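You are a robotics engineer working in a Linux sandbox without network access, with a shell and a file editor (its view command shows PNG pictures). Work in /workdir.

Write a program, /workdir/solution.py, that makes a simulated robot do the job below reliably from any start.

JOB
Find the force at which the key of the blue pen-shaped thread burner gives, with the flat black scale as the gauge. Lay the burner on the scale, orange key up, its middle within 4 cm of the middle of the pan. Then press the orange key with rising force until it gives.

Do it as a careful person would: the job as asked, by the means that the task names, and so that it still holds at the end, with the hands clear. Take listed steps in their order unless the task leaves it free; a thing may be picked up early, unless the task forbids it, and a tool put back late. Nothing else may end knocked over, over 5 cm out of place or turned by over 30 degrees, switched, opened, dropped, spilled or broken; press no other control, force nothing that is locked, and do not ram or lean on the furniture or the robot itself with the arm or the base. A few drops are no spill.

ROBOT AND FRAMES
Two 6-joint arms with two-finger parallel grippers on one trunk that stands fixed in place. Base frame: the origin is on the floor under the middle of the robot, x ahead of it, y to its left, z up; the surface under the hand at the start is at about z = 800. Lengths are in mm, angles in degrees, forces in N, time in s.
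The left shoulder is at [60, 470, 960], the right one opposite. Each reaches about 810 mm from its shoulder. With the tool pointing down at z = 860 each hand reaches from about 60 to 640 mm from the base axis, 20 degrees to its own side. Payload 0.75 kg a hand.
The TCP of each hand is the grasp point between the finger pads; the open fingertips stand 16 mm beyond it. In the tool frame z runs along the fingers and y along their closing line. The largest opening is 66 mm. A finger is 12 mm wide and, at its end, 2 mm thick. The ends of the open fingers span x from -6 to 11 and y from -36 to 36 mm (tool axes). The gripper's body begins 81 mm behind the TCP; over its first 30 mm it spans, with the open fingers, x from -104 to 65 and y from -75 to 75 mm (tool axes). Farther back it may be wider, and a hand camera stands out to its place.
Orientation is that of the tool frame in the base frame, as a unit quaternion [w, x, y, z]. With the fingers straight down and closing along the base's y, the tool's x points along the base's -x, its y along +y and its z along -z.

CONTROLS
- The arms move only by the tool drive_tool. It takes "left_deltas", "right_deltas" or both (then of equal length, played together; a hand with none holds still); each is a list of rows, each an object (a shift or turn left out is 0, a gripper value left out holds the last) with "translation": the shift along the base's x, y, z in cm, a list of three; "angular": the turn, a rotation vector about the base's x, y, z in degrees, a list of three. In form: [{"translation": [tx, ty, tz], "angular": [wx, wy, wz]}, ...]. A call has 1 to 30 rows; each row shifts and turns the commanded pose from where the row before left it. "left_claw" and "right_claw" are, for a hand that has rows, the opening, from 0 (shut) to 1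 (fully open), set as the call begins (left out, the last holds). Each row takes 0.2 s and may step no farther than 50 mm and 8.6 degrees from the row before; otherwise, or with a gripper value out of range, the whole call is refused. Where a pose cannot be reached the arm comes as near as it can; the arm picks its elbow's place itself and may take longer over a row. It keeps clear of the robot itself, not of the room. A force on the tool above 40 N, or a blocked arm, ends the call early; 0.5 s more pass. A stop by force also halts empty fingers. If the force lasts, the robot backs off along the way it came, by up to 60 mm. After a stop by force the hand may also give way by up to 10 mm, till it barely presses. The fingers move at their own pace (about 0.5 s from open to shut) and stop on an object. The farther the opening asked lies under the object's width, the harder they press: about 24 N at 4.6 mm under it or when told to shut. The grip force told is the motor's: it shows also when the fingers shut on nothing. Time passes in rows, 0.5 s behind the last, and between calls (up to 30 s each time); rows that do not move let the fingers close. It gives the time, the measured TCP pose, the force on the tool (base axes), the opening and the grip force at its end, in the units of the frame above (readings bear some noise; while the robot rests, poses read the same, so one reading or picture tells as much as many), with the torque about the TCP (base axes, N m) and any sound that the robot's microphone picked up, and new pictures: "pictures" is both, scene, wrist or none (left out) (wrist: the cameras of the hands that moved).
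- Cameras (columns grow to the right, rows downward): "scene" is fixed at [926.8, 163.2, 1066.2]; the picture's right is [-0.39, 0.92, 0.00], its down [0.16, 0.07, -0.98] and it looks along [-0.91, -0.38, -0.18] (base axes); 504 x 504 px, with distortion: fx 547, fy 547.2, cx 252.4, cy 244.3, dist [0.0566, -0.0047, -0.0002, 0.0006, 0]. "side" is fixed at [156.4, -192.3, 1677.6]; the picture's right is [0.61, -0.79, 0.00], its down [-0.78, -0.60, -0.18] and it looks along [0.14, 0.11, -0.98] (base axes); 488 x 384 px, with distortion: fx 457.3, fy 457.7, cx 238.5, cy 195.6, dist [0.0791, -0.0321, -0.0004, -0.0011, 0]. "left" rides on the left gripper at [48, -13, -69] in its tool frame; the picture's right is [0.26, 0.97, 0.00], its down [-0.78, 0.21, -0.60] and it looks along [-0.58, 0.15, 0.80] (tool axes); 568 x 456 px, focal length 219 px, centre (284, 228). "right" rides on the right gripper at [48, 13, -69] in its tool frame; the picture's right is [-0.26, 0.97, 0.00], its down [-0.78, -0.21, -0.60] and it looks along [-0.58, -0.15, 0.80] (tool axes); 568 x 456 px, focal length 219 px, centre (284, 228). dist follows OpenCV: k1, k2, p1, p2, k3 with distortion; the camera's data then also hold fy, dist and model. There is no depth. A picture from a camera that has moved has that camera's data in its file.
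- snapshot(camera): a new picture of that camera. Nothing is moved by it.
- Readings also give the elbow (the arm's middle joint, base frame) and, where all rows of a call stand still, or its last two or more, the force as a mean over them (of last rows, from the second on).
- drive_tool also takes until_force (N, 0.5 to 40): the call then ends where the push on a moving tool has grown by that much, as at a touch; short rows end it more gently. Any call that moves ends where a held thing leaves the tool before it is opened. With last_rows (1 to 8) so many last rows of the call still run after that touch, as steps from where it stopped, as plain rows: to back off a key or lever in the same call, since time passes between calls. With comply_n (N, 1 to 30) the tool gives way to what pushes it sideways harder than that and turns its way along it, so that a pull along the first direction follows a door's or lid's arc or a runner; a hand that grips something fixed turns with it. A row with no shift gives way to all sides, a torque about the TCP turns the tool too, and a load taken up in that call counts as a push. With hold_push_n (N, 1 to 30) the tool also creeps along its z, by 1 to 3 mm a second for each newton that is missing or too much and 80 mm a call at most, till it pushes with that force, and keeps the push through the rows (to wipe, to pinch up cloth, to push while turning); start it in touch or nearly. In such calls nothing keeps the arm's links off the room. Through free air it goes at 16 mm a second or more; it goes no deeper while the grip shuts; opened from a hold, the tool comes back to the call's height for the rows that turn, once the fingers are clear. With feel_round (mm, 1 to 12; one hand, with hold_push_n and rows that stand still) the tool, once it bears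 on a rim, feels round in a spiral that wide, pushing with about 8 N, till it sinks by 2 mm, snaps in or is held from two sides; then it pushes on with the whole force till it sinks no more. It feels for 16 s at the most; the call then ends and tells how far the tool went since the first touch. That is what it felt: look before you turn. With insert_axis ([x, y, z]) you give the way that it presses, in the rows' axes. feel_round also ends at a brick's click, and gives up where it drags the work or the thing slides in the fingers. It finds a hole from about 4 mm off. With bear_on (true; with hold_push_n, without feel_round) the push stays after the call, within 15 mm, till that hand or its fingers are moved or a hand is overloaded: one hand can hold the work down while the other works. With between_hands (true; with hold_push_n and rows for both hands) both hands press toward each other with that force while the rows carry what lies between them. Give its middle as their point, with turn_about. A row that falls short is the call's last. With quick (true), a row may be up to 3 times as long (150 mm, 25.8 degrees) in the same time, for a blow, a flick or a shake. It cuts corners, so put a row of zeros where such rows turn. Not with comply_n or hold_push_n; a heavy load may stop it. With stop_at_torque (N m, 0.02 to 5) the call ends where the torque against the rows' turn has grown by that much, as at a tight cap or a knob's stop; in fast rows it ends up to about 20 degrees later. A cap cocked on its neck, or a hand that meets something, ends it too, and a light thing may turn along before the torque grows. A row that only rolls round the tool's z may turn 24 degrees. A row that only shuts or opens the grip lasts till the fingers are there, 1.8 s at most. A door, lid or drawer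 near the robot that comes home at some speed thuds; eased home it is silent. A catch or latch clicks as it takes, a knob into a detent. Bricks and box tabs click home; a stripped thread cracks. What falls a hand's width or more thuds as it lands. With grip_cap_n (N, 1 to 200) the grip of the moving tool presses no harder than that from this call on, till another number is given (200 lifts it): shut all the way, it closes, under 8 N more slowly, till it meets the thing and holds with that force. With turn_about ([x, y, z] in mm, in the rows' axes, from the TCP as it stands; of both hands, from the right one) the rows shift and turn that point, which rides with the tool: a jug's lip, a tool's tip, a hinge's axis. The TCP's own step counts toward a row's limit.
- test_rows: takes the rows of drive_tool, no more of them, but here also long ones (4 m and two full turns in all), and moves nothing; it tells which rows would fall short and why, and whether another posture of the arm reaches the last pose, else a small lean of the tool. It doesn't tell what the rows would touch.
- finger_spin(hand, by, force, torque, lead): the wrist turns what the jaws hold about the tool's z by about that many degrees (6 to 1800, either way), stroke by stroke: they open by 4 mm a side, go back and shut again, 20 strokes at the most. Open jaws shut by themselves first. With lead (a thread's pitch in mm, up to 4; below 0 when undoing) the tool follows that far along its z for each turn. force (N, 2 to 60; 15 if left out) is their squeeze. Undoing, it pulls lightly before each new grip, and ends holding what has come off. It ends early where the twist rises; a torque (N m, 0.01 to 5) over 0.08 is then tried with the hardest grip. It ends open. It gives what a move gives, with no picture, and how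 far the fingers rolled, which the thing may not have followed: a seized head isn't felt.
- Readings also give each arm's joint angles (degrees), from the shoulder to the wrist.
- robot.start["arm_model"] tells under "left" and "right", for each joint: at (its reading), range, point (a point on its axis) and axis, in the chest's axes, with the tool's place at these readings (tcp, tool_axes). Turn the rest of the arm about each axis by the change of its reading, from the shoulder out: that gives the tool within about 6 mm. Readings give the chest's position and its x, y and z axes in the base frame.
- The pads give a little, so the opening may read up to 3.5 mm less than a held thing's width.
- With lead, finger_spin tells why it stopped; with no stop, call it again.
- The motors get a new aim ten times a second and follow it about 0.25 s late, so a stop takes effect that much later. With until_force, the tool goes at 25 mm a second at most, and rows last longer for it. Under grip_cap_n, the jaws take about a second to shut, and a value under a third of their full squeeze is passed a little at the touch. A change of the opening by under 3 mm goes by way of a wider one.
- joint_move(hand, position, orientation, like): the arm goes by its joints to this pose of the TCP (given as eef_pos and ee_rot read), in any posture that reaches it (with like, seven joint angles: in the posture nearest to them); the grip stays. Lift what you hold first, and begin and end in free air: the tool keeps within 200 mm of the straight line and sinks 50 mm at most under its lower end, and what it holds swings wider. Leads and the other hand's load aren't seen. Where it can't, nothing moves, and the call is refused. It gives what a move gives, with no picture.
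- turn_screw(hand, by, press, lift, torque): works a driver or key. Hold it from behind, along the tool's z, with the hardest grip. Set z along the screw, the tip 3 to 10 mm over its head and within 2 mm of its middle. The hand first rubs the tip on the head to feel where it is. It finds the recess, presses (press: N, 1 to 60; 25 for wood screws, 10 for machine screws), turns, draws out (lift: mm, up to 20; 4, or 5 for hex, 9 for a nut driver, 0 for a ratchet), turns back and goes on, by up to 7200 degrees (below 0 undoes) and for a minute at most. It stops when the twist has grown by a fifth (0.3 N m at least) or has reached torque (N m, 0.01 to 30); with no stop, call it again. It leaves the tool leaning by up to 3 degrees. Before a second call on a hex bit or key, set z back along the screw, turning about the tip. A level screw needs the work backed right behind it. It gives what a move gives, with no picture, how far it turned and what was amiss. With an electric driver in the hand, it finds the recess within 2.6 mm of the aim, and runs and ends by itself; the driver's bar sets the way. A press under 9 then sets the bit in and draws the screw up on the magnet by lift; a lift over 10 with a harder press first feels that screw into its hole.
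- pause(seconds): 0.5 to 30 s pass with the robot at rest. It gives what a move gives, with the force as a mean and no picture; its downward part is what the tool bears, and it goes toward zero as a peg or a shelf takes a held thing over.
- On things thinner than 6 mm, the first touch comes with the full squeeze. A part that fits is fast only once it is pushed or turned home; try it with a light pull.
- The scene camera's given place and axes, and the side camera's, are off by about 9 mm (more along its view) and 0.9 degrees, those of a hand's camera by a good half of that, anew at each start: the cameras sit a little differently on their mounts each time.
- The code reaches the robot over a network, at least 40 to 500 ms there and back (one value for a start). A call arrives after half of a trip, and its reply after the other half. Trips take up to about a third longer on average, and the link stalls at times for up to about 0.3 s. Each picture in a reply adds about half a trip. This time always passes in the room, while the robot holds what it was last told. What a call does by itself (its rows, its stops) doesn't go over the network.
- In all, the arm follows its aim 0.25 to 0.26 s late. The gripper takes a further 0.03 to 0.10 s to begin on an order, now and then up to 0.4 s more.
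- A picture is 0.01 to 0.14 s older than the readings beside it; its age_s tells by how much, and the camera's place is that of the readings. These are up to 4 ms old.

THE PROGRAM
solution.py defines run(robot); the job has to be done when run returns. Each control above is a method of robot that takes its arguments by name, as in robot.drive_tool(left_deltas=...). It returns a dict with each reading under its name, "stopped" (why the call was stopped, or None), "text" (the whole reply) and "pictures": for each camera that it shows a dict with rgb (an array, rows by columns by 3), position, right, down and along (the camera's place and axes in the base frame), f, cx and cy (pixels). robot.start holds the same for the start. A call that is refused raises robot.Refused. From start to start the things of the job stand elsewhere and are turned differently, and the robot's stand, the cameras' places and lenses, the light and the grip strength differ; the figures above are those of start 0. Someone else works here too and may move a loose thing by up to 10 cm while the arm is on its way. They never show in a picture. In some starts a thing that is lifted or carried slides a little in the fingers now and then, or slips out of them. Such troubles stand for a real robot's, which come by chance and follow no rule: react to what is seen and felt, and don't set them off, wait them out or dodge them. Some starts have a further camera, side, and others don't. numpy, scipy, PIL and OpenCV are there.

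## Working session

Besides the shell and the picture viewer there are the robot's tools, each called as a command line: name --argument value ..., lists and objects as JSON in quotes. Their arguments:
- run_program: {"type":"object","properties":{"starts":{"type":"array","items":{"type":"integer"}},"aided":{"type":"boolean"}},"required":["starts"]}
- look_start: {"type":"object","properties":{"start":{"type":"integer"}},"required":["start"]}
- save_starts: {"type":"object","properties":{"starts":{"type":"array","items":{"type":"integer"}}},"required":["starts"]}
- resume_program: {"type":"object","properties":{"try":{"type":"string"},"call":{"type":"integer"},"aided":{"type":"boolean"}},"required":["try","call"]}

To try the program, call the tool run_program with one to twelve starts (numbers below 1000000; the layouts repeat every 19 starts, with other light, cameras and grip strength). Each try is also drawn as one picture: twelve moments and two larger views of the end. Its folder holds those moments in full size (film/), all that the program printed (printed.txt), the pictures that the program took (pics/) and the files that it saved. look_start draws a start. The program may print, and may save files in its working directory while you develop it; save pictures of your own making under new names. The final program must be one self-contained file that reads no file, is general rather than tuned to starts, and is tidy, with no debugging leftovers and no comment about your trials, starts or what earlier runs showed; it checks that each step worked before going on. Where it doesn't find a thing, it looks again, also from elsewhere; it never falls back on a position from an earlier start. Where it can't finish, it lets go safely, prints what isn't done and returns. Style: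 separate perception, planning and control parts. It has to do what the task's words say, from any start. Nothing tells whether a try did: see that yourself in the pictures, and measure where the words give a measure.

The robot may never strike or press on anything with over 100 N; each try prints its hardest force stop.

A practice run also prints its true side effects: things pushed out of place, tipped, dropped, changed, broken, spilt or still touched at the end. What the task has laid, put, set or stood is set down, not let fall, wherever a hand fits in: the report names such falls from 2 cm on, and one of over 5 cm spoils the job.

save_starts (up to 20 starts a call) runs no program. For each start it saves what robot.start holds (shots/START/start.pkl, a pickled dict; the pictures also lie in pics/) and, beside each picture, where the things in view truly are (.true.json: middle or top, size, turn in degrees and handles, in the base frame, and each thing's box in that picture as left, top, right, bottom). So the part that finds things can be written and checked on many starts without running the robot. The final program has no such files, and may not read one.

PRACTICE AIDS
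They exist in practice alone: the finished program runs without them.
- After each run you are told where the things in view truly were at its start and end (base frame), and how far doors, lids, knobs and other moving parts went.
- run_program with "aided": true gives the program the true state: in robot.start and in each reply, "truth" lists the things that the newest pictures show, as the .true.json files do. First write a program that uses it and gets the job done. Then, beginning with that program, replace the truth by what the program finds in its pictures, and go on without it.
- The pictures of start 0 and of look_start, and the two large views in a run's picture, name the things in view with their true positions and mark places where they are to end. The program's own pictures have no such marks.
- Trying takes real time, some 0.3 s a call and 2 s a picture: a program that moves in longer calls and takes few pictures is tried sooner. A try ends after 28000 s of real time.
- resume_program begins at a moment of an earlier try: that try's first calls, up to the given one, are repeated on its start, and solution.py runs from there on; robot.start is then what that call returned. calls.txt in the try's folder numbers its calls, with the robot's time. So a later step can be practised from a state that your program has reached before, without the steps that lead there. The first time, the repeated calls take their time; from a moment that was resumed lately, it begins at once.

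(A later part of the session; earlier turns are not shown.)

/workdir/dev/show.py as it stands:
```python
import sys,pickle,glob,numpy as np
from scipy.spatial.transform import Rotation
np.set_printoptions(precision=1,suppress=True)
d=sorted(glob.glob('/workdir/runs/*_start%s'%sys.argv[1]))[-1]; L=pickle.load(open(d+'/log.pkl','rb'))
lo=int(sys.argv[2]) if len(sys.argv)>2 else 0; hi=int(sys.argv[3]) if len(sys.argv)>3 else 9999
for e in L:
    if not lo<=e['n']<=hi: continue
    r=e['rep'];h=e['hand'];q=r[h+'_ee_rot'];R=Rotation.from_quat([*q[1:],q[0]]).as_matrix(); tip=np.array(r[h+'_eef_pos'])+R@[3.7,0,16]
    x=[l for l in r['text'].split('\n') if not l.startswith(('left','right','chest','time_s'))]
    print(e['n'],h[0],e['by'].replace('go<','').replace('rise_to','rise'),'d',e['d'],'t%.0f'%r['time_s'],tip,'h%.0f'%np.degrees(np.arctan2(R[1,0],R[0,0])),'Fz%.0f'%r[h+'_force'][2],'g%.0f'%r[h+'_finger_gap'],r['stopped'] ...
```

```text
truly, at the start (base frame, mm): thread burner middle [366.0, -125.0, 809.0], turned -55.0 degrees; tea scale pan top [368.0, 41.0, 818.0], turned -90.0 degrees; thread burner key middle [374.0, -137.0, 821.0], slid to -0.0 (shut 0.0, open 2.0); pencil middle [430.0, -199.0, 804.0], turned -90.0 degrees; tea scale tare button middle [264.0, -14.0, 819.0], slid to -0.0 (shut 0.0, open 2.0); tea scale middle [350.0, 41.0, 809.0], turned -90.0 degrees; fifth tassel lock tip middle [538.0, -91.0, 840.0], turned to 0.0 degrees (shut -80.0, open 80.0); fourth tassel lock tip middle [539.0, -84.0, 842.0], turned to 0.0 degrees (shut -80.0, open 80.0); third tassel lock tip middle [536.0, -76.0, 842.0], turned to 0.1 degrees (shut -80.0, open 80.0); second tassel lock tip middle [537.0, -69.0, 843.0], turned to 0.1 degrees (shut -80.0, open 80.0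); fifth tassel lock middle [568.0, -91.0, 857.0], turned to -0.1 degrees (shut -80.0, open 80.0); fourth tassel lock middle [568.0, -87.0, 858.0], turned to -0.1 degrees (shut -80.0, open 80.0); first tassel lock tip middle [535.0, -61.0, 841.0], turned to 1.1 degrees (shut -80.0, open 80.0); third tassel lock middle [568.0, -82.0, 858.0], turned to -0.1 degrees (shut -80.0, open 80.0); second tassel lock middle [569.0, -78.0, 858.0], turned to -0.1 degrees (shut -80.0, open 80.0); first tassel lock middle [569.0, -73.0, 857.0], turned to -0.1 degrees (shut -80.0, open 80.0)
truly, at the end (base frame, mm): thread burner middle [357.0, 29.0, 827.0], turned 84.0 degrees; tea scale pan top [368.0, 41.0, 818.0], turned -90.0 degrees; thread burner key middle [359.0, 44.0, 839.0], slid to -0.0 (shut 0.0, open 2.0); pencil middle [430.0, -199.0, 804.0], turned -90.0 degrees; filigree pendant middle [542.0, -426.0, 801.0], turned -52.0 degrees; tea cloth middle [563.0, 382.0, 803.0], its own corners [[485.0, 471.0, 804.0], [479.0, 304.0, 803.0], [637.0, 296.0, 803.0], [642.0, 463.0, 803.0]], 100% lying open; tea drawer middle [418.0, 400.0, 694.0], slid to 0.0 (shut 0.0, open 320.0); yellow paper sheet middle [585.0, -420.0, 800.0], its own corners [[480.0, -272.0, 801.0], [480.0, -569.0, 800.0], [690.0, -569.0, 800.0], [690.0, -272.0, 800.0]], 100% lying open; burgundy satin cord middle [592.0, -428.0, 802.0]; tea spoon middle [560.0, 530.0, 807.0], turned -4.0 degrees; tea scale middle [350.0, 41.0, 809.0], turned -90.0 degrees; tea scale tare button middle [264.0, -14.0, 819.0], slid to -0.0 (shut 0.0, open 2.0); fifth tassel lock tip middle [538.0, -91.0, 840.0], turned to 0.0 degrees (shut -80.0, open 80.0); fourth tassel lock tip middle [539.0, -84.0, 842.0], turned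 to 0.0 degrees (shut -80.0, open 80.0); third tassel lock tip middle [536.0, -76.0, 842.0], turned to 0.1 degrees (shut -80.0, open 80.0); fifth tassel lock middle [568.0, -91.0, 857.0], turned to -0.1 degrees (shut -80.0, open 80.0)
truly, parts that move: thread burner key slides from 0 (shut) to 2 (open) mm: -0 at the start, -0 to 1.8 on the way, -0 at the end; tea scale tare button slides from 0 (shut) to 2 (open) mm: -0 at the start, -0 to -0 on the way, -0 at the end; fifth tassel lock tip turns from -80 (shut) to 80 (open) degrees: 0 at the start, 0 to 0 on the way, 0 at the end; fourth tassel lock tip turns from -80 (shut) to 80 (open) degrees: 0 at the start, 0 to 0 on the way, 0 at the end; third tassel lock tip turns from -80 (shut) to 80 (open) degrees: 0.1 at the start, 0.1 to 0.1 on the way, 0.1 at the end; second tassel lock tip turns from -80 (shut) to 80 (open) degrees: 0.1 at the start, 0.1 to 0.1 on the way, 0.1 at the end; fifth tassel lock turns from -80 (shut) to 80 (open) degrees: -0.1 at the start, -0.1 to -0.1 on the way, -0.1 at the end; fourth tassel lock turns from -80 (shut) to 80 (open) degrees: -0.1 at the start, -0.1 to -0.1 on the way, -0.1 at the end
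The key gives at about 1.41 N: between 136 g and 151 g on the scale, on top of the burner's own 48 g.

start 47: the program ran to its end; ended at 100 s after 81 calls; force stops 0; side effects: none; picture: runs/008_start47/film.png
truly, at the start (base frame, mm): thread burner middle [318.0, -291.0, 809.0], turned 169.0 degrees; tea scale pan top [418.0, -126.0, 818.0], turned -90.0 degrees; thread burner key middle [303.0, -288.0, 821.0], slid to -0.0 (shut 0.0, open 2.0); pencil middle [480.0, -366.0, 804.0], turned -90.0 degrees; tea spoon middle [610.0, 480.0, 807.0], turned -4.0 degrees; tea scale tare button middle [314.0, -181.0, 819.0], slid to -0.0 (shut 0.0, open 2.0); tea cloth middle [613.0, 332.0, 803.0], its own corners [[535.0, 421.0, 804.0], [529.0, 254.0, 803.0], [687.0, 246.0, 803.0], [692.0, 413.0, 803.0]], 100% lying open; pendant bead middle [583.0, -464.0, 805.0], turned to -0.6 degrees (shut -80.0, open 80.0); filigree pendant middle [592.0, -476.0, 801.0], turned -52.0 degrees; tea scale middle [400.0, -126.0, 809.0], turned -90.0 degrees; yellow paper sheet middle [635.0, -470.0, 800.0], its own corners [[530.0, -322.0, 801.0], [530.0, -619.0, 800.0], [740.0, -619.0, 800.0], [740.0, -322.0, 800.0]], 100% lying open; burgundy satin cord middle [642.0, -478.0, 802.0]; fifth tassel lock tip middle [588.0, -141.0, 840.0], turned to 0.0 degrees (shut -80.0, open 80.0); fourth tassel lock tip middle [589.0, -134.0, 842.0], turned to 0.0 degrees (shut -80.0, open 80.0)
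truly, at the end (base frame, mm): thread burner middle [412.0, -124.0, 827.0], turned 88.0 degrees; tea scale pan top [418.0, -126.0, 818.0], turned -90.0 degrees; thread burner key middle [413.0, -109.0, 839.0], slid to -0.0 (shut 0.0, open 2.0); tea scale tare button middle [314.0, -181.0, 819.0], slid to -0.0 (shut 0.0, open 2.0); pencil middle [480.0, -366.0, 804.0], turned -90.0 degrees; tea scale middle [400.0, -126.0, 809.0], turned -90.0 degrees; pendant bead middle [583.0, -464.0, 805.0], turned to -0.6 degrees (shut -80.0, open 80.0); tea cloth middle [613.0, 332.0, 803.0], its own corners [[535.0, 421.0, 804.0], [529.0, 254.0, 803.0], [687.0, 246.0, 803.0], [692.0, 413.0, 803.0]], 100% lying open; filigree pendant middle [592.0, -476.0, 801.0], turned -52.0 degrees; tea spoon middle [610.0, 480.0, 807.0], turned -4.0 degrees; yellow paper sheet middle [635.0, -470.0, 800.0], its own corners [[530.0, -322.0, 801.0], [530.0, -619.0, 800.0], [740.0, -619.0, 800.0], [740.0, -322.0, 800.0]], 100% lying open; fifth tassel lock tip middle [588.0, -141.0, 840.0], turned to 0.0 degrees (shut -80.0, open 80.0); burgundy satin cord middle [642.0, -478.0, 802.0]; fourth tassel lock tip middle [589.0, -134.0, 842.0], turned to 0.0 degrees (shut -80.0, open 80.0); third tassel lock tip middle [586.0, -126.0, 842.0], turned to 0.1 degrees (shut -80.0, open 80.0); second tassel lock tip middle [587.0, -119.0, 843.0], turned to 0.1 degrees (shut -80.0, open 80.0)
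truly, parts that move: thread burner key slides from 0 (shut) to 2 (open) mm: -0 at the start, -0 to 1.9 on the way, -0 at the end; tea scale tare button slides from 0 (shut) to 2 (open) mm: -0 at the start, -0 to -0 on the way, -0 at the end; pendant bead turns from -80 (shut) to 80 (open) degrees: -0.6 at the start, -0.6 to -0.6 on the way, -0.6 at the end; fifth tassel lock tip turns from -80 (shut) to 80 (open) degrees: 0 at the start, 0 to 0 on the way, 0 at the end; fourth tassel lock tip turns from -80 (shut) to 80 (open) degrees: 0 at the start, 0 to 0 on the way, 0 at the end; third tassel lock tip turns from -80 (shut) to 80 (open) degrees: 0.1 at the start, 0.1 to 0.1 on the way, 0.1 at the end; second tassel lock tip turns from -80 (shut) to 80 (open) degrees: 0.1 at the start, 0.1 to 0.1 on the way, 0.1 at the end; first tassel lock tip turns from -80 (shut) to 80 (open) degrees: 1.1 at the start, 1.1 to 1.1 on the way, 1.1 at the end
The key gives at about 1.39 N: between 137 g and 146 g on the scale, on top of the burner's own 48 g.

start 48: the program ran to its end; ended at 126 s after 85 calls; force stops 0; side effects: none; picture: runs/008_start48/film.png
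truly, at the start (base frame, mm): thread burner middle [266.0, -263.0, 809.0], turned -106.0 degrees; tea scale pan top [368.0, -5.0, 818.0], turned -90.0 degrees; thread burner key middle [262.0, -277.0, 821.0], slid to -0.0 (shut 0.0, open 2.0); tea scale tare button middle [264.0, -60.0, 819.0], slid to -0.0 (shut 0.0, open 2.0); tea scale middle [350.0, -5.0, 809.0], turned -90.0 degrees; first tassel lock tip middle [535.0, -111.0, 841.0], turned to 1.1 degrees (shut -80.0, open 80.0); second tassel lock tip middle [537.0, -119.0, 843.0], turned to 0.1 degrees (shut -80.0, open 80.0); third tassel lock tip middle [536.0, -126.0, 842.0], turned to 0.1 degrees (shut -80.0, open 80.0); fourth tassel lock tip middle [539.0, -133.0, 842.0], turned to 0.0 degrees (shut -80.0, open 80.0); pencil middle [430.0, -245.0, 804.0], turned -90.0 degrees; fifth tassel lock tip middle [538.0, -141.0, 840.0], turned to 0.0 degrees (shut -80.0, open 80.0); first tassel lock middle [569.0, -123.0, 857.0], turned to -0.1 degrees (shut -80.0, open 80.0); second tassel lock middle [569.0, -127.0, 858.0], turned to -0.1 degrees (shut -80.0, open 80.0); third tassel lock middle [568.0, -132.0, 858.0], turned to -0.1 degrees (shut -80.0, open 80.0); fourth tassel lock middle [568.0, -137.0, 858.0], turned to -0.1 degrees (shut -80.0, open 80.0); fifth tassel lock middle [568.0, -141.0, 857.0], turned to -0.1 degrees (shut -80.0, open 80.0)
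truly, at the end (base frame, mm): thread burner middle [361.0, -1.0, 827.0], turned 89.0 degrees; tea scale pan top [368.0, -5.0, 818.0], turned -90.0 degrees; thread burner key middle [361.0, 14.0, 839.0], slid to -0.0 (shut 0.0, open 2.0); pencil middle [430.0, -245.0, 804.0], turned -90.0 degrees; filigree pendant middle [543.0, -476.0, 801.0], turned -52.0 degrees; tea cloth middle [563.0, 332.0, 803.0], its own corners [[485.0, 421.0, 804.0], [479.0, 254.0, 803.0], [637.0, 246.0, 803.0], [642.0, 414.0, 803.0]], 100% lying open; yellow paper sheet middle [585.0, -470.0, 800.0], its own corners [[480.0, -322.0, 801.0], [480.0, -618.0, 800.0], [690.0, -618.0, 800.0], [690.0, -322.0, 800.0]], 100% lying open; tea spoon middle [560.0, 480.0, 807.0], turned -4.0 degrees; burgundy satin cord middle [592.0, -478.0, 802.0]; tea scale tare button middle [264.0, -60.0, 819.0], slid to -0.0 (shut 0.0, open 2.0); fifth tassel lock tip middle [538.0, -141.0, 840.0], turned to 0.0 degrees (shut -80.0, open 80.0); fourth tassel lock tip middle [539.0, -133.0, 842.0], turned to 0.0 degrees (shut -80.0, open 80.0); third tassel lock tip middle [536.0, -126.0, 842.0], turned to 0.1 degrees (shut -80.0, open 80.0); fifth tassel lock middle [568.0, -141.0, 857.0], turned to -0.1 degrees (shut -80.0, open 80.0); second tassel lock tip middle [537.0, -119.0, 843.0], turned to 0.1 degrees (shut -80.0, open 80.0); fourth tassel lock middle [568.0, -137.0, 858.0], turned to -0.1 degrees (shut -80.0, open 80.0)
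truly, parts that move: thread burner key slides from 0 (shut) to 2 (open) mm: -0 at the start, -0 to 1.8 on the way, -0 at the end; tea scale tare button slides from 0 (shut) to 2 (open) mm: -0 at the start, -0 to -0 on the way, -0 at the end; first tassel lock tip turns from -80 (shut) to 80 (open) degrees: 1.1 at the start, 1.1 to 1.1 on the way, 1.1 at the end; second tassel lock tip turns from -80 (shut) to 80 (open) degrees: 0.1 at the start, 0.1 to 0.1 on the way, 0.1 at the end; third tassel lock tip turns from -80 (shut) to 80 (open) degrees: 0.1 at the start, 0.1 to 0.1 on the way, 0.1 at the end; fourth tassel lock tip turns from -80 (shut) to 80 (open) degrees: 0 at the start, 0 to 0 on the way, 0 at the end; fifth tassel lock tip turns from -80 (shut) to 80 (open) degrees: 0 at the start, 0 to 0 on the way, 0 at the end; first tassel lock turns from -80 (shut) to 80 (open) degrees: -0.1 at the start, -0.1 to -0.1 on the way, -0.1 at the end
The key gives at about 1.38 N: between 137 g and 145 g on the scale, on top of the burner's own 48 g.

start 49: the program ran to its end; ended at 14 s after 5 calls; force stops 0; side effects: none; picture: runs/008_start49/film.png
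truly, at the start (base frame, mm): thread burner middle [326.0, -191.0, 809.0], turned 155.0 degrees; tea scale pan top [418.0, 23.0, 818.0], turned -90.0 degrees; thread burner key middle [312.0, -185.0, 821.0], slid to -0.0 (shut 0.0, open 2.0); tea scale tare button middle [314.0, -32.0, 819.0], slid to -0.0 (shut 0.0, open 2.0); tea scale middle [400.0, 23.0, 809.0], turned -90.0 degrees; pencil middle [480.0, -217.0, 804.0], turned -90.0 degrees; first tassel lock tip middle [585.0, -61.0, 841.0], turned to 1.1 degrees (shut -80.0, open 80.0); second tassel lock tip middle [587.0, -69.0, 843.0], turned to 0.1 degrees (shut -80.0, open 80.0); third tassel lock tip middle [586.0, -76.0, 842.0], turned to 0.1 degrees (shut -80.0, open 80.0); fourth tassel lock tip middle [589.0, -84.0, 842.0], turned to 0.0 degrees (shut -80.0, open 80.0); fifth tassel lock tip middle [588.0, -91.0, 840.0], turned to 0.0 degrees (shut -80.0, open 80.0); first tassel lock middle [619.0, -73.0, 857.0], turned to -0.1 degrees (shut -80.0, open 80.0); second tassel lock middle [619.0, -78.0, 858.0], turned to -0.1 degrees (shut -80.0, open 80.0); third tassel lock middle [618.0, -82.0, 858.0], turned to -0.1 degrees (shut -80.0, open 80.0); fourth tassel lock middle [618.0, -87.0, 858.0], turned to -0.1 degrees (shut -80.0, open 80.0); fifth tassel lock middle [618.0, -91.0, 857.0], turned to -0.1 degrees (shut -80.0, open 80.0)
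truly, at the end (base frame, mm): thread burner middle [326.0, -191.0, 809.0], turned 155.0 degrees; tea scale pan top [418.0, 23.0, 818.0], turned -90.0 degrees; thread burner key middle [312.0, -185.0, 821.0], slid to -0.0 (shut 0.0, open 2.0); pencil middle [480.0, -217.0, 804.0], turned -90.0 degrees; pendant bead middle [583.0, -414.0, 805.0], turned to -0.6 degrees (shut -80.0, open 80.0); filigree pendant middle [592.0, -426.0, 801.0], turned -52.0 degrees; tea cloth middle [613.0, 382.0, 803.0], its own corners [[535.0, 471.0, 804.0], [529.0, 304.0, 803.0], [687.0, 296.0, 803.0], [692.0, 463.0, 803.0]], 100% lying open; yellow paper sheet middle [635.0, -420.0, 800.0], its own corners [[530.0, -272.0, 801.0], [530.0, -569.0, 800.0], [740.0, -569.0, 800.0], [740.0, -272.0, 800.0]], 100% lying open; tea scale tare button middle [314.0, -32.0, 819.0], slid to -0.0 (shut 0.0, open 2.0); burgundy satin cord middle [642.0, -428.0, 802.0]; tea scale middle [400.0, 23.0, 809.0], turned -90.0 degrees
truly, parts that move: thread burner key slides from 0 (shut) to 2 (open) mm: -0 at the start, -0 to -0 on the way, -0 at the end; tea scale tare button slides from 0 (shut) to 2 (open) mm: -0 at the start, -0 to -0 on the way, -0 at the end; first tassel lock tip turns from -80 (shut) to 80 (open) degrees: 1.1 at the start, 1.1 to 1.1 on the way, 1.1 at the end; second tassel lock tip turns from -80 (shut) to 80 (open) degrees: 0.1 at the start, 0.1 to 0.1 on the way, 0.1 at the end; third tassel lock tip turns from -80 (shut) to 80 (open) degrees: 0.1 at the start, 0.1 to 0.1 on the way, 0.1 at the end; fourth tassel lock tip turns from -80 (shut) to 80 (open) degrees: 0 at the start, 0 to 0 on the way, 0 at the end; fifth tassel lock tip turns from -80 (shut) to 80 (open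) degrees: 0 at the start, 0 to 0 on the way, 0 at the end; first tassel lock turns from -80 (shut) to 80 (open) degrees: -0.1 at the start, -0.1 to -0.1 on the way, -0.1 at the end
Giving up, as there is no free place at which to pass the burner from hand to hand.
Not done: the burner was not seen to lie key up in the middle of the pan.
Not done: the key was not pressed until it gave, so its force is not known.

start 50: the program ran to its end; ended at 231 s after 121 calls; force stops 0; side effects: none; picture: runs/008_start50/film.png
truly, at the start (base frame, mm): thread burner middle [270.0, -187.0, 809.0], turned -144.0 degrees; tea scale pan top [408.0, 100.0, 818.0], turned -90.0 degrees; thread burner key middle [258.0, -195.0, 821.0], slid to -0.0 (shut 0.0, open 2.0); tea scale tare button middle [304.0, 45.0, 819.0], slid to -0.0 (shut 0.0, open 2.0); tea scale middle [390.0, 100.0, 809.0], turned -90.0 degrees; first tassel lock tip middle [535.0, -61.0, 841.0], turned to 1.1 degrees (shut -80.0, open 80.0); second tassel lock tip middle [537.0, -69.0, 843.0], turned to 0.1 degrees (shut -80.0, open 80.0); third tassel lock tip middle [536.0, -76.0, 842.0], turned to 0.1 degrees (shut -80.0, open 80.0); fourth tassel lock tip middle [539.0, -84.0, 842.0], turned to 0.0 degrees (shut -80.0, open 80.0); fifth tassel lock tip middle [538.0, -91.0, 840.0], turned to 0.0 degrees (shut -80.0, open 80.0); pencil middle [470.0, -140.0, 804.0], turned -90.0 degrees; first tassel lock middle [569.0, -73.0, 857.0], turned to -0.1 degrees (shut -80.0, open 80.0); second tassel lock middle [569.0, -78.0, 858.0], turned to -0.1 degrees (shut -80.0, open 80.0); third tassel lock middle [568.0, -82.0, 858.0], turned to -0.1 degrees (shut -80.0, open 80.0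); fourth tassel lock middle [568.0, -87.0, 858.0], turned to -0.1 degrees (shut -80.0, open 80.0); fifth tassel lock middle [568.0, -91.0, 857.0], turned to -0.1 degrees (shut -80.0, open 80.0)
truly, at the end (base frame, mm): thread burner middle [400.0, 106.0, 827.0], turned -89.0 degrees; tea scale pan top [408.0, 100.0, 818.0], turned -90.0 degrees; thread burner key middle [400.0, 91.0, 839.0], slid to -0.0 (shut 0.0, open 2.0); filigree pendant middle [542.0, -426.0, 801.0], turned -52.0 degrees; tea cloth middle [563.0, 382.0, 803.0], its own corners [[485.0, 471.0, 804.0], [479.0, 304.0, 803.0], [637.0, 296.0, 803.0], [642.0, 463.0, 803.0]], 100% lying open; tea scale middle [390.0, 100.0, 809.0], turned -90.0 degrees; yellow paper sheet middle [585.0, -420.0, 800.0], its own corners [[480.0, -272.0, 801.0], [480.0, -569.0, 800.0], [690.0, -569.0, 800.0], [690.0, -272.0, 800.0]], 100% lying open; burgundy satin cord middle [592.0, -428.0, 802.0]; pencil middle [470.0, -140.0, 804.0], turned -90.0 degrees; tea spoon middle [560.0, 530.0, 807.0], turned -4.0 degrees; tea scale tare button middle [304.0, 45.0, 819.0], slid to -0.0 (shut 0.0, open 2.0); fifth tassel lock tip middle [538.0, -91.0, 840.0], turned to 0.0 degrees (shut -80.0, open 80.0); fourth tassel lock tip middle [539.0, -84.0, 842.0], turned to 0.0 degrees (shut -80.0, open 80.0); third tassel lock tip middle [536.0, -76.0, 842.0], turned to 0.1 degrees (shut -80.0, open 80.0); fifth tassel lock middle [568.0, -91.0, 857.0], turned to -0.1 degrees (shut -80.0, open 80.0); fourth tassel lock middle [568.0, -87.0, 858.0], turned to -0.1 degrees (shut -80.0, open 80.0)
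truly, parts that move: thread burner key slides from 0 (shut) to 2 (open) mm: -0 at the start, -0 to 1.9 on the way, -0 at the end; tea scale tare button slides from 0 (shut) to 2 (open) mm: -0 at the start, -0 to -0 on the way, -0 at the end; first tassel lock tip turns from -80 (shut) to 80 (open) degrees: 1.1 at the start, 1.1 to 1.1 on the way, 1.1 at the end; second tassel lock tip turns from -80 (shut) to 80 (open) degrees: 0.1 at the start, 0.1 to 0.1 on the way, 0.1 at the end; third tassel lock tip turns from -80 (shut) to 80 (open) degrees: 0.1 at the start, 0.1 to 0.1 on the way, 0.1 at the end; fourth tassel lock tip turns from -80 (shut) to 80 (open) degrees: 0 at the start, 0 to 0 on the way, 0 at the end; fifth tassel lock tip turns from -80 (shut) to 80 (open) degrees: 0 at the start, 0 to 0 on the way, 0 at the end; first tassel lock turns from -80 (shut) to 80 (open) degrees: -0.1 at the start, -0.1 to -0.1 on the way, -0.1 at the end
Looking again, as the burner has moved.
The key gives at about 1.40 N: between 139 g and 146 g on the scale, on top of the burner's own 48 g.

start 52: the program ran to its end; ended at 175 s after 111 calls; force stops 0; side effects: none; picture: runs/008_start52/film.png
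truly, at the start (base frame, mm): thread burner middle [255.0, -118.0, 809.0], turned 128.0 degrees; tea scale pan top [368.0, 88.0, 818.0], turned -90.0 degrees; thread burner key middle [246.0, -106.0, 821.0], slid to -0.0 (shut 0.0, open 2.0); pencil middle [430.0, -152.0, 804.0], turned -90.0 degrees; tea scale middle [350.0, 88.0, 809.0], turned -90.0 degrees; tea scale tare button middle [264.0, 33.0, 819.0], slid to -0.0 (shut 0.0, open 2.0); fifth tassel lock tip middle [538.0, -141.0, 840.0], turned to 0.0 degrees (shut -80.0, open 80.0); third tassel lock tip middle [536.0, -126.0, 842.0], turned to 0.1 degrees (shut -80.0, open 80.0); fourth tassel lock tip middle [539.0, -134.0, 842.0], turned to 0.0 degrees (shut -80.0, open 80.0); second tassel lock tip middle [537.0, -119.0, 843.0], turned to 0.1 degrees (shut -80.0, open 80.0); first tassel lock tip middle [535.0, -111.0, 841.0], turned to 1.1 degrees (shut -80.0, open 80.0); fifth tassel lock middle [568.0, -141.0, 857.0], turned to -0.1 degrees (shut -80.0, open 80.0); fourth tassel lock middle [568.0, -137.0, 858.0], turned to -0.1 degrees (shut -80.0, open 80.0); third tassel lock middle [568.0, -132.0, 858.0], turned to -0.1 degrees (shut -80.0, open 80.0); second tassel lock middle [569.0, -128.0, 858.0], turned to -0.1 degrees (shut -80.0, open 80.0); first tassel lock middle [569.0, -123.0, 857.0], turned to -0.1 degrees (shut -80.0, open 80.0)
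truly, at the end (base frame, mm): thread burner middle [362.0, 90.0, 827.0], turned -89.0 degrees; tea scale pan top [368.0, 88.0, 818.0], turned -90.0 degrees; thread burner key middle [362.0, 75.0, 839.0], slid to -0.0 (shut 0.0, open 2.0); filigree pendant middle [542.0, -476.0, 801.0], turned -52.0 degrees; tea cloth middle [563.0, 332.0, 803.0], its own corners [[485.0, 421.0, 804.0], [479.0, 254.0, 803.0], [637.0, 246.0, 803.0], [642.0, 413.0, 803.0]], 100% lying open; pencil middle [430.0, -152.0, 804.0], turned -90.0 degrees; tea drawer middle [418.0, 350.0, 694.0], slid to 0.0 (shut 0.0, open 320.0); yellow paper sheet middle [585.0, -470.0, 800.0], its own corners [[480.0, -322.0, 801.0], [480.0, -619.0, 800.0], [690.0, -619.0, 800.0], [690.0, -322.0, 800.0]], 100% lying open; tea scale middle [350.0, 88.0, 809.0], turned -90.0 degrees; tea spoon middle [560.0, 480.0, 807.0], turned -4.0 degrees; burgundy satin cord middle [592.0, -478.0, 802.0]; fifth tassel lock tip middle [538.0, -141.0, 840.0], turned to 0.0 degrees (shut -80.0, open 80.0); fourth tassel lock tip middle [539.0, -134.0, 842.0], turned to 0.0 degrees (shut -80.0, open 80.0); third tassel lock tip middle [536.0, -126.0, 842.0], turned to 0.1 degrees (shut -80.0, open 80.0); fifth tassel lock middle [568.0, -141.0, 857.0], turned to -0.1 degrees (shut -80.0, open 80.0); second tassel lock tip middle [537.0, -119.0, 843.0], turned to 0.1 degrees (shut -80.0, open 80.0)
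truly, parts that move: thread burner key slides from 0 (shut) to 2 (open) mm: -0 at the start, -0 to 2 on the way, -0 at the end; tea scale tare button slides from 0 (shut) to 2 (open) mm: -0 at the start, -0 to -0 on the way, -0 at the end; fifth tassel lock tip turns from -80 (shut) to 80 (open) degrees: 0 at the start, 0 to 0 on the way, 0 at the end; third tassel lock tip turns from -80 (shut) to 80 (open) degrees: 0.1 at the start, 0.1 to 0.1 on the way, 0.1 at the end; fourth tassel lock tip turns from -80 (shut) to 80 (open) degrees: 0 at the start, 0 to 0 on the way, 0 at the end; second tassel lock tip turns from -80 (shut) to 80 (open) degrees: 0.1 at the start, 0.1 to 0.1 on the way, 0.1 at the end; first tassel lock tip turns from -80 (shut) to 80 (open) degrees: 1.1 at the start, 1.1 to 1.1 on the way, 1.1 at the end; fifth tassel lock turns from -80 (shut) to 80 (open) degrees: -0.1 at the start, -0.1 to -0.1 on the way, -0.1 at the end
The key gives at about 1.45 N: between 143 g and 153 g on the scale, on top of the burner's own 48 g.

start 54: the program ran to its end; ended at 44 s after 15 calls; force stops 0; side effects: none; picture: runs/008_start54/film.png
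truly, at the start (base frame, mm): thread burner middle [345.0, -133.0, 809.0], turned 36.0 degrees; tea scale pan top [366.0, 50.0, 818.0], turned -90.0 degrees; thread burner key middle [357.0, -125.0, 821.0], slid to -0.0 (shut 0.0, open 2.0); tea scale middle [348.0, 50.0, 809.0], turned -90.0 degrees; tea scale tare button middle [262.0, -5.0, 819.0], slid to -0.0 (shut 0.0, open 2.0); pencil middle [428.0, -190.0, 804.0], turned -90.0 degrees; first tassel lock tip middle [585.0, -111.0, 841.0], turned to 1.1 degrees (shut -80.0, open 80.0); second tassel lock tip middle [587.0, -119.0, 843.0], turned to 0.1 degrees (shut -80.0, open 80.0); third tassel lock tip middle [586.0, -126.0, 842.0], turned to 0.1 degrees (shut -80.0, open 80.0); fifth tassel lock tip middle [588.0, -141.0, 840.0], turned to 0.0 degrees (shut -80.0, open 80.0); fourth tassel lock tip middle [589.0, -133.0, 842.0], turned to 0.0 degrees (shut -80.0, open 80.0); fifth tassel lock middle [618.0, -141.0, 857.0], turned to -0.1 degrees (shut -80.0, open 80.0); fourth tassel lock middle [618.0, -137.0, 858.0], turned to -0.1 degrees (shut -80.0, open 80.0); third tassel lock middle [618.0, -132.0, 858.0], turned to -0.1 degrees (shut -80.0, open 80.0); second tassel lock middle [619.0, -127.0, 858.0], turned to -0.1 degrees (shut -80.0, open 80.0); first tassel lock middle [619.0, -123.0, 857.0], turned to -0.1 degrees (shut -80.0, open 80.0)
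truly, at the end (base frame, mm): thread burner middle [311.0, -200.0, 809.0], turned 38.0 degrees; tea scale pan top [366.0, 50.0, 818.0], turned -90.0 degrees; thread burner key middle [322.0, -191.0, 821.0], slid to -0.0 (shut 0.0, open 2.0); pencil middle [428.0, -190.0, 804.0], turned -90.0 degrees; tea drawer middle [468.0, 350.0, 694.0], slid to 0.0 (shut 0.0, open 320.0); tea cloth middle [613.0, 332.0, 803.0], its own corners [[535.0, 421.0, 804.0], [529.0, 254.0, 803.0], [687.0, 246.0, 803.0], [692.0, 414.0, 803.0]], 100% lying open; tea scale middle [348.0, 50.0, 809.0], turned -90.0 degrees; yellow paper sheet middle [635.0, -470.0, 800.0], its own corners [[530.0, -322.0, 801.0], [530.0, -618.0, 800.0], [740.0, -618.0, 800.0], [740.0, -322.0, 800.0]], 100% lying open; fifth tassel lock tip middle [588.0, -141.0, 840.0], turned to 0.0 degrees (shut -80.0, open 80.0); burgundy satin cord middle [642.0, -478.0, 802.0]; fourth tassel lock tip middle [589.0, -133.0, 842.0], turned to 0.0 degrees (shut -80.0, open 80.0); third tassel lock tip middle [586.0, -126.0, 842.0], turned to 0.1 degrees (shut -80.0, open 80.0); tea scale tare button middle [262.0, -5.0, 819.0], slid to -0.0 (shut 0.0, open 2.0); second tassel lock tip middle [587.0, -119.0, 843.0], turned to 0.1 degrees (shut -80.0, open 80.0); fifth tassel lock middle [618.0, -141.0, 857.0], turned to -0.1 degrees (shut -80.0, open 80.0); first tassel lock tip middle [585.0, -111.0, 841.0], turned to 1.1 degrees (shut -80.0, open 80.0)
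truly, parts that move: thread burner key slides from 0 (shut) to 2 (open) mm: -0 at the start, -0 to -0 on the way, -0 at the end; tea scale tare button slides from 0 (shut) to 2 (open) mm: -0 at the start, -0 to -0 on the way, -0 at the end; first tassel lock tip turns from -80 (shut) to 80 (open) degrees: 1.1 at the start, 1.1 to 1.1 on the way, 1.1 at the end; second tassel lock tip turns from -80 (shut) to 80 (open) degrees: 0.1 at the start, 0.1 to 0.1 on the way, 0.1 at the end; third tassel lock tip turns from -80 (shut) to 80 (open) degrees: 0.1 at the start, 0.1 to 0.1 on the way, 0.1 at the end; fifth tassel lock tip turns from -80 (shut) to 80 (open) degrees: 0 at the start, 0 to 0 on the way, 0 at the end; fourth tassel lock tip turns from -80 (shut) to 80 (open) degrees: 0 at the start, 0 to 0 on the way, 0 at the end; fifth tassel lock turns from -80 (shut) to 80 (open) degrees: -0.1 at the start, -0.1 to -0.1 on the way, -0.1 at the end
Looking again, as the burner is not where it was.
Giving up, as there is no free place at which to pass the burner from hand to hand.
Not done: the burner was not seen to lie key up in the middle of the pan.
Not done: the key was not pressed until it gave, so its force is not known.
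```

```bash
cd /workdir; python dev/show.py 42 | cut -c1-210 | sed -n '8,80p'
```

```text
8 l travel<park d [ 17.9 448.  107.8] t17 [ 293.8  381.  1010.9] h180 Fz3 g44 
9 r travel<find_passing_place d [ 33.  320.6  -2. ] t21 [321.9 -73.6 988.8] h-180 Fz-8 g66  B [350.7 -19.4 813.1] h178 p-2 r-2 S [257.1 133.1 829.4] h-1 p-0 r-0 0.00=0
10 r travel<pick_up d [  42.8   53.5 -103.8] t24 [362.3 -20.  885.6] h178 Fz-1 g44  B [347.7 -20.8 813.4] h177 p1 r-2
11 r pick_up<move_burner d [ -0.6  -1.5 -45. ] t25 [363.7 -18.4 843.2] h177 Fz6 g44  B [345.1 -21.6 810.2] h177 p0 r-2
12 r pick_up<move_burner d [-4.6 -3.9 -5.5] t26 [359.  -25.5 827.1] h177 Fz2 g44  B [343.5 -21.8 809.5] h177 p-2 r-2
13 r pick_up<move_burner d [ -1.5   3.1 -21.6] t28 [359.7 -21.2 815.1] h177 Fz3 g44  B [342.8 -22.2 809.3] h177 p-2 r-2
14 r pick_up<move_burner d [-2.9 -1.6 -9.8] t29 [357.8 -22.1 804.9] h177 Fz5 g44  B [342.5 -22.5 808.8] h177 p-2 r-2
15 r pick_up<move_burner d [0. 0. 0.] t32 [357.5 -21.8 804.2] h177 Fz4 g18  H [ 18.7  -0.2 -11.1] h-0 p-1 r-2 u0.2
16 r carry<move_burner d [ 0.   0.  37.8] t34 [351.6 -30.3 816.5] h177 Fz-9 g18  H [ 18.7  -0.2 -11.1] h-0 p-2 r-2 u13.3
17 r carry<move_burner d [ 0.   0.  24.7] t36 [351.4 -27.6 842.1] h177 Fz-2 g0 stopped in row 3 (right hand): the held thing left the tool; the commanded pose is now the measured one stopped in row 3 (right han
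18 r rise<free_hand d [ 0.   0.  36.9] t37 [349.4 -30.6 859.2] h178 Fz-8 g0 
19 r rise<free_hand d [ 2.   3.  19.8] t38 [352.5 -25.9 884.7] h178 Fz-8 g0 
20 r let_free_hand d [0. 0. 0.] t40 [352.5 -25.6 886.1] h178 Fz-6 g44 
21 r look<let_free_hand d [0. 0. 0.] t41 [352.6 -25.5 886.5] h178 Fz-6 g44  found B [344.4   1.7 810.2] h170 p-0 r92 S [257.1 133.1 829.4] h-1 p-0 r-0
22 r travel<park d [ -62.9 -364.9  103.6] t45 [ 295.1 -381.9 1009.7] h-180 Fz4 g44 
23 l travel<pick_up d [  64.4 -382.5 -125.9] t49 [359.5   4.3 882.5] h170 Fz-4 g44  B [340.5 -11.3 816.5] h170 p4 r91
24 l pick_up<move_burner d [ -5.3 -18.  -39.5] t51 [351.6 -10.2 839.6] h170 Fz-0 g44  B [341.1 -10.4 814.4] h170 p3 r89
25 l pick_up<move_burner d [  3.2  -2.5 -30.4] t53 [354.9 -15.8 814.2] h170 Fz4 g44  B [342.   -9.9 813.3] h171 p2 r88
26 l pick_up<move_burner d [ 0.9  3.6 -6. ] t54 [354.2 -13.7 805.9] h170 Fz5 g44  B [342.3  -9.7 812.7] h171 p2 r88
27 l pick_up<move_burner d [0. 0. 0.] t57 [353.6 -12.8 802.7] h171 Fz1 g18  H [15.4 -0.1 -5.7] h1 p2 r90 u0.6
28 l carry<lay_on_pan<move_burner d [ 0.   0.  37.4] t58 [351.6  -8.4 819.2] h171 Fz-8 g18  H [15.4 -0.  -5.7] h0 p2 r90 u16.2
29 l carry<lay_on_pan<move_burner d [ 0.   0.  21.8] t60 [350.7  -7.3 836.8] h171 Fz-8 g18  H [15.5 -0.1 -6. ] h0 p2 r90 u33.2
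30 l carry<lay_on_pan d [ 0.6 62.9 -5.2] t62 [354.   48.8 840.7] h-151 Fz-2 g18  H [15.5 -0.3 -5.7] h1 p1 r87 u39.7
31 l carry<lay_on_pan d [ 1.1 61.8 -1.7] t64 [355.9 110.4 844.3] h-114 Fz-4 g18  H [15.5  0.3 -5.4] h0 p2 r89 u44.3
32 l carry<lay_on_pan d [ 2.2 40.4 -6.3] t66 [359.  148.3 839.9] h-88 Fz-3 g18  H [15.7  0.2 -5.2] h0 p2 r89 u39.7 S [263.3 137.3 823. ] h1 p-2 r-2 0.93=0 S [263.3 137.3 823. ] h1 p-2 r-2 0.93=0
33 l lay_on_pan<move_burner d [ 0.  0. -8.] t69 [350.4 147.7 848.2] h-90 Fz1 g18  H [15.8  0.  -6. ] h0 p1 r94 u40.4 S [263.3 137.3 823. ] h1 p-2 r-2 0.72=0
34 l lay_on_pan<move_burner d [ 0.  0. -8.] t71 [347.2 147.2 851.1] h-90 Fz8 g18  H [15.8 -0.4 -5.5] h1 p1 r90 u36.8 S [263.3 137.3 823. ] h1 p-2 r-2 0.40=444
35 l lay_on_pan<move_burner d [ 0.  0. -8.] t72 [347.5 147.1 852.2] h-90 Fz9 g18  H [15.8 -0.3 -5.6] h1 p1 r90 u37.5 S [263.3 137.3 823. ] h1 p-2 r-2 0.35=2
36 l lay_on_pan<move_burner d [ 0.  0. -8.] t73 [347.6 147.1 852.6] h-90 Fz8 g18  H [15.8 -0.2 -5.3] h1 p1 r90 u37.5 S [263.3 137.3 823. ] h1 p-2 r-2 0.37=7
37 l lay_on_pan<move_burner d [ 0.  0. -8.] t74 [347.7 146.9 853.1] h-90 Fz8 g18  H [15.8 -0.3 -5.4] h1 p1 r90 u38.0 S [263.3 137.3 823. ] h1 p-2 r-2 0.37=9
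38 l lay_on_pan<move_burner d [ 0.  0. -8.] t76 [346.9 146.8 854.1] h-89 Fz10 g18  H [15.8 -0.3 -5.7] h1 p1 r91 u38.4 S [263.3 137.3 823. ] h1 p-2 r-2 0.35=4
39 l lay_on_pan<move_burner d [ 0.  0. -8.] t77 [347.1 146.6 855.1] h-89 Fz11 g18  H [15.8 -0.5 -6.2] h1 p0 r90 u39.1 S [281.7 135.  826. ] h-1 p9 r-3 0.24=7
40 l lay_on_pan<move_burner d [ 0.  0. -8.] t78 [345.5 147.2 855.8] h-89 Fz12 g18  H [15.8 -0.5 -6.2] h1 p0 r90 u39.7 S [303.3 133.7 833.4] h2 p6 r-4 0.16=9
41 l lay_on_pan<move_burner d [ 0.  0. -8.] t79 [345.5 147.3 856. ] h-89 Fz12 g18  H [15.8 -0.5 -6.1] h1 p0 r91 u39.8 S [303.3 133.7 833.4] h2 p6 r-4 0.17=9
42 l lay_on_pan<move_burner d [ 0.  0. -8.] t80 [344.6 147.7 857.6] h-89 Fz15 g18  H [15.9 -0.5 -6.2] h1 p0 r90 u40.9 S [306.4 133.6 835.9] h1 p2 r-3 0.43=14
43 l lay_on_pan<move_burner d [ 0.  0. -8.] t81 [344.5 147.7 857.9] h-89 Fz16 g18  H [15.9 -0.5 -6.2] h1 p0 r89 u41.1 S [308.6 133.4 836.8] h1 p2 r-3 0.45=14
44 l lay_on_pan<move_burner d [ 0.  0. -8.] t82 [342.8 148.2 859.4] h-88 Fz17 g18  H [15.7 -0.3 -5.8] h1 p1 r93 u42.0 S [308.6 133.7 836.9] h1 p2 r-2 0.43=14
45 l lay_on_pan<move_burner d [ 0.  0. -8.] t84 [342.2 148.7 859.8] h-88 Fz17 g18  H [15.7 -0.2 -5.7] h1 p1 r95 u42.1 S [308.6 133.9 837.2] h1 p2 r-2 0.44=14
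46 l lay_on_pan<move_burner d [ 0.  0. -8.] t85 [342.1 148.7 860.2] h-88 Fz17 g18  H [15.7 -0.1 -5.5] h1 p1 r95 u42.5 S [308.8 133.9 837.3] h0 p2 r-2 0.43=14
47 l lay_on_pan<move_burner d [ 0.  0. -8.] t86 [341.7 148.9 860.7] h-88 Fz19 g18  H [15.6 -0.2 -5.7] h1 p1 r95 u42.8 S [308.6 133.8 837.4] h0 p2 r-2 0.44=14
48 l lay_on_pan<move_burner d [ 0.  0. -8.] t87 [341.6 148.8 860.9] h-88 Fz19 g18  H [15.6 -0.2 -5.8] h1 p1 r94 u42.9 S [308.5 133.8 837.3] h-0 p2 r-2 0.44=14
49 l lay_on_pan<move_burner d [ 0.  0. -8.] t88 [341.3 148.8 861.4] h-88 Fz20 g18  H [15.7 -0.3 -6. ] h1 p1 r93 u43.3 S [308.5 133.8 837.3] h-0 p2 r-2 0.45=14
50 l lay_on_pan<move_burner d [ 0.  0. -8.] t90 [341.2 148.8 862.7] h-87 Fz1 g18 stopped in row 2 (left hand): the force on the tool passed its limit at 40 N (the readings are from after the stop); the commande
51 l set_down<free_hand d [  0.   0. -12.] t91 [341.1 148.5 861.8] h-88 Fz11 g18  stops so far: 1, the hardest at 40 N H [15.7 -0.3 -5.9] h1 p1 r93 u43.6
52 l set_down<free_hand d [  0.   0. -12.] t93 [342.6 147.9 858.4] h-87 Fz20 g18  stops so far: 1, the hardest at 40 N H [15.7 -0.2 -5.6] h1 p1 r94 u40.7
53 l set_down<free_hand d [  0.   0. -12.] t94 [345.3 147.2 854.6] h-87 Fz27 g18  stops so far: 1, the hardest at 40 N H [15.9 -0.4 -6.6] h1 p-1 r92 u37.3
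54 l set_down<free_hand d [  0.   0. -12.] t95 [345.2 145.8 858. ] h-87 Fz3 g18 stopped in row 3 (left hand): the force on the tool passed its limit at 40 N (the readings are from after the stop); the commanded
55 l let_free_hand d [0. 0. 0.] t97 [345.1 145.8 858.3] h-87 Fz4 g44  stops so far: 2, the hardest at 40 N
56 l rise<let_go d [ 0.   0.  20.7] t98 [343.9 146.9 861.7] h-87 Fz-10 g44  stops so far: 2, the hardest at 40 N
57 l rise<let_go d [ 1.2 -1.1 17.3] t99 [343.4 147.4 870.9] h-87 Fz-9 g44  stops so far: 2, the hardest at 40 N
58 l look<let_free_hand d [0. 0. 0.] t100 [343.2 147.5 871. ] h-87 Fz-9 g44  stops so far: 2, the hardest at 40 N
59 l rise<travel d [ 0.  0. 13.] t101 [342.2 147.5 878.2] h-87 Fz-8 g44  stops so far: 2, the hardest at 40 N
60 l travel<search d [ 11.2 -16.9  92.6] t102 [342.1 149.  880.4] h-88 Fz-7 g66  stops so far: 2, the hardest at 40 N
61 l travel<park d [-52.1 241.  109.6] t104 [305.3 324.4 966. ] h-88 Fz-5 g66  stops so far: 2, the hardest at 40 N
62 r travel<search d [  4.9 171.9   0.3] t107 [ 297.1 -211.9 1009.4] h-180 Fz-6 g66  stops so far: 2, the hardest at 40 N
63 r travel<park d [  -7.1 -178.1  -19.4] t109 [ 291.1 -387.2  987.6] h-180 Fz4 g66  stops so far: 2, the hardest at 40 N
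64 l travel<search d [  -5.3 -214.4   44. ] t110 [298.9 281.9 978.4] h-88 Fz-3 g66  stops so far: 2, the hardest at 40 N
65 l travel<park d [ -8.9 108.1  11.6] t111 [298.9 305.3 976.6] h-88 Fz-5 g66  stops so far: 2, the hardest at 40 N
66 r travel<search d [108.9 137.2  22.4] t113 [ 398.4 -256.4 1010.9] h-180 Fz-7 g66  stops so far: 2, the hardest at 40 N
67 r travel<park d [-108.4 -133.6  -20.9] t115 [ 293.2 -385.1  990.5] h-180 Fz4 g66  stops so far: 2, the hardest at 40 N
68 l travel<search d [ 101.1 -105.3   33.4] t116 [298.5 305.5 977.2] h-87 Fz-6 g66  stops so far: 2, the hardest at 40 N
69 l travel<park d [-8.5 84.5 12.8] t117 [298.3 321.6 978.4] h-87 Fz-4 g66  stops so far: 2, the hardest at 40 N
70 r travel<search d [ 36.8 -94.9  19.5] t119 [ 325.  -484.9 1008.5] h180 Fz-8 g66  stops so far: 2, the hardest at 40 N
71 r travel<park d [-35.   94.9 -18.5] t121 [ 293.  -391.   988.8] h-180 Fz5 g66  stops so far: 2, the hardest at 40 N
72 l travel<search d [31.7 98.4 31.6] t122 [298.8 325.6 978.3] h-88 Fz-4 g66  stops so far: 2, the hardest at 40 N
73 l travel<park d [-8.8 64.4 11.7] t123 [294.2 348.3 982.1] h-87 Fz-2 g66  stops so far: 2, the hardest at 40 N
74 r travel<search d [207.   61.   21.2] t126 [ 496.2 -326.5 1012.2] h-180 Fz-9 g66  stops so far: 2, the hardest at 40 N
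75 r travel<park d [-206.2  -63.5  -22.2] t128 [ 293.1 -387.7  990.7] h-180 Fz5 g66  stops so far: 2, the hardest at 40 N
76 l travel<search d [205.8 -18.3  27.9] t129 [293.8 348.7 982.3] h-87 Fz-5 g66  stops so far: 2, the hardest at 40 N found B None S [308.5 133.8 837.3] h-0 p2 r-2
77 l travel<park d [-3.8 41.3  7.7] t130 [293.5 368.7 982. ] h-87 Fz-4 g66  stops so far: 2, the hardest at 40 N
```

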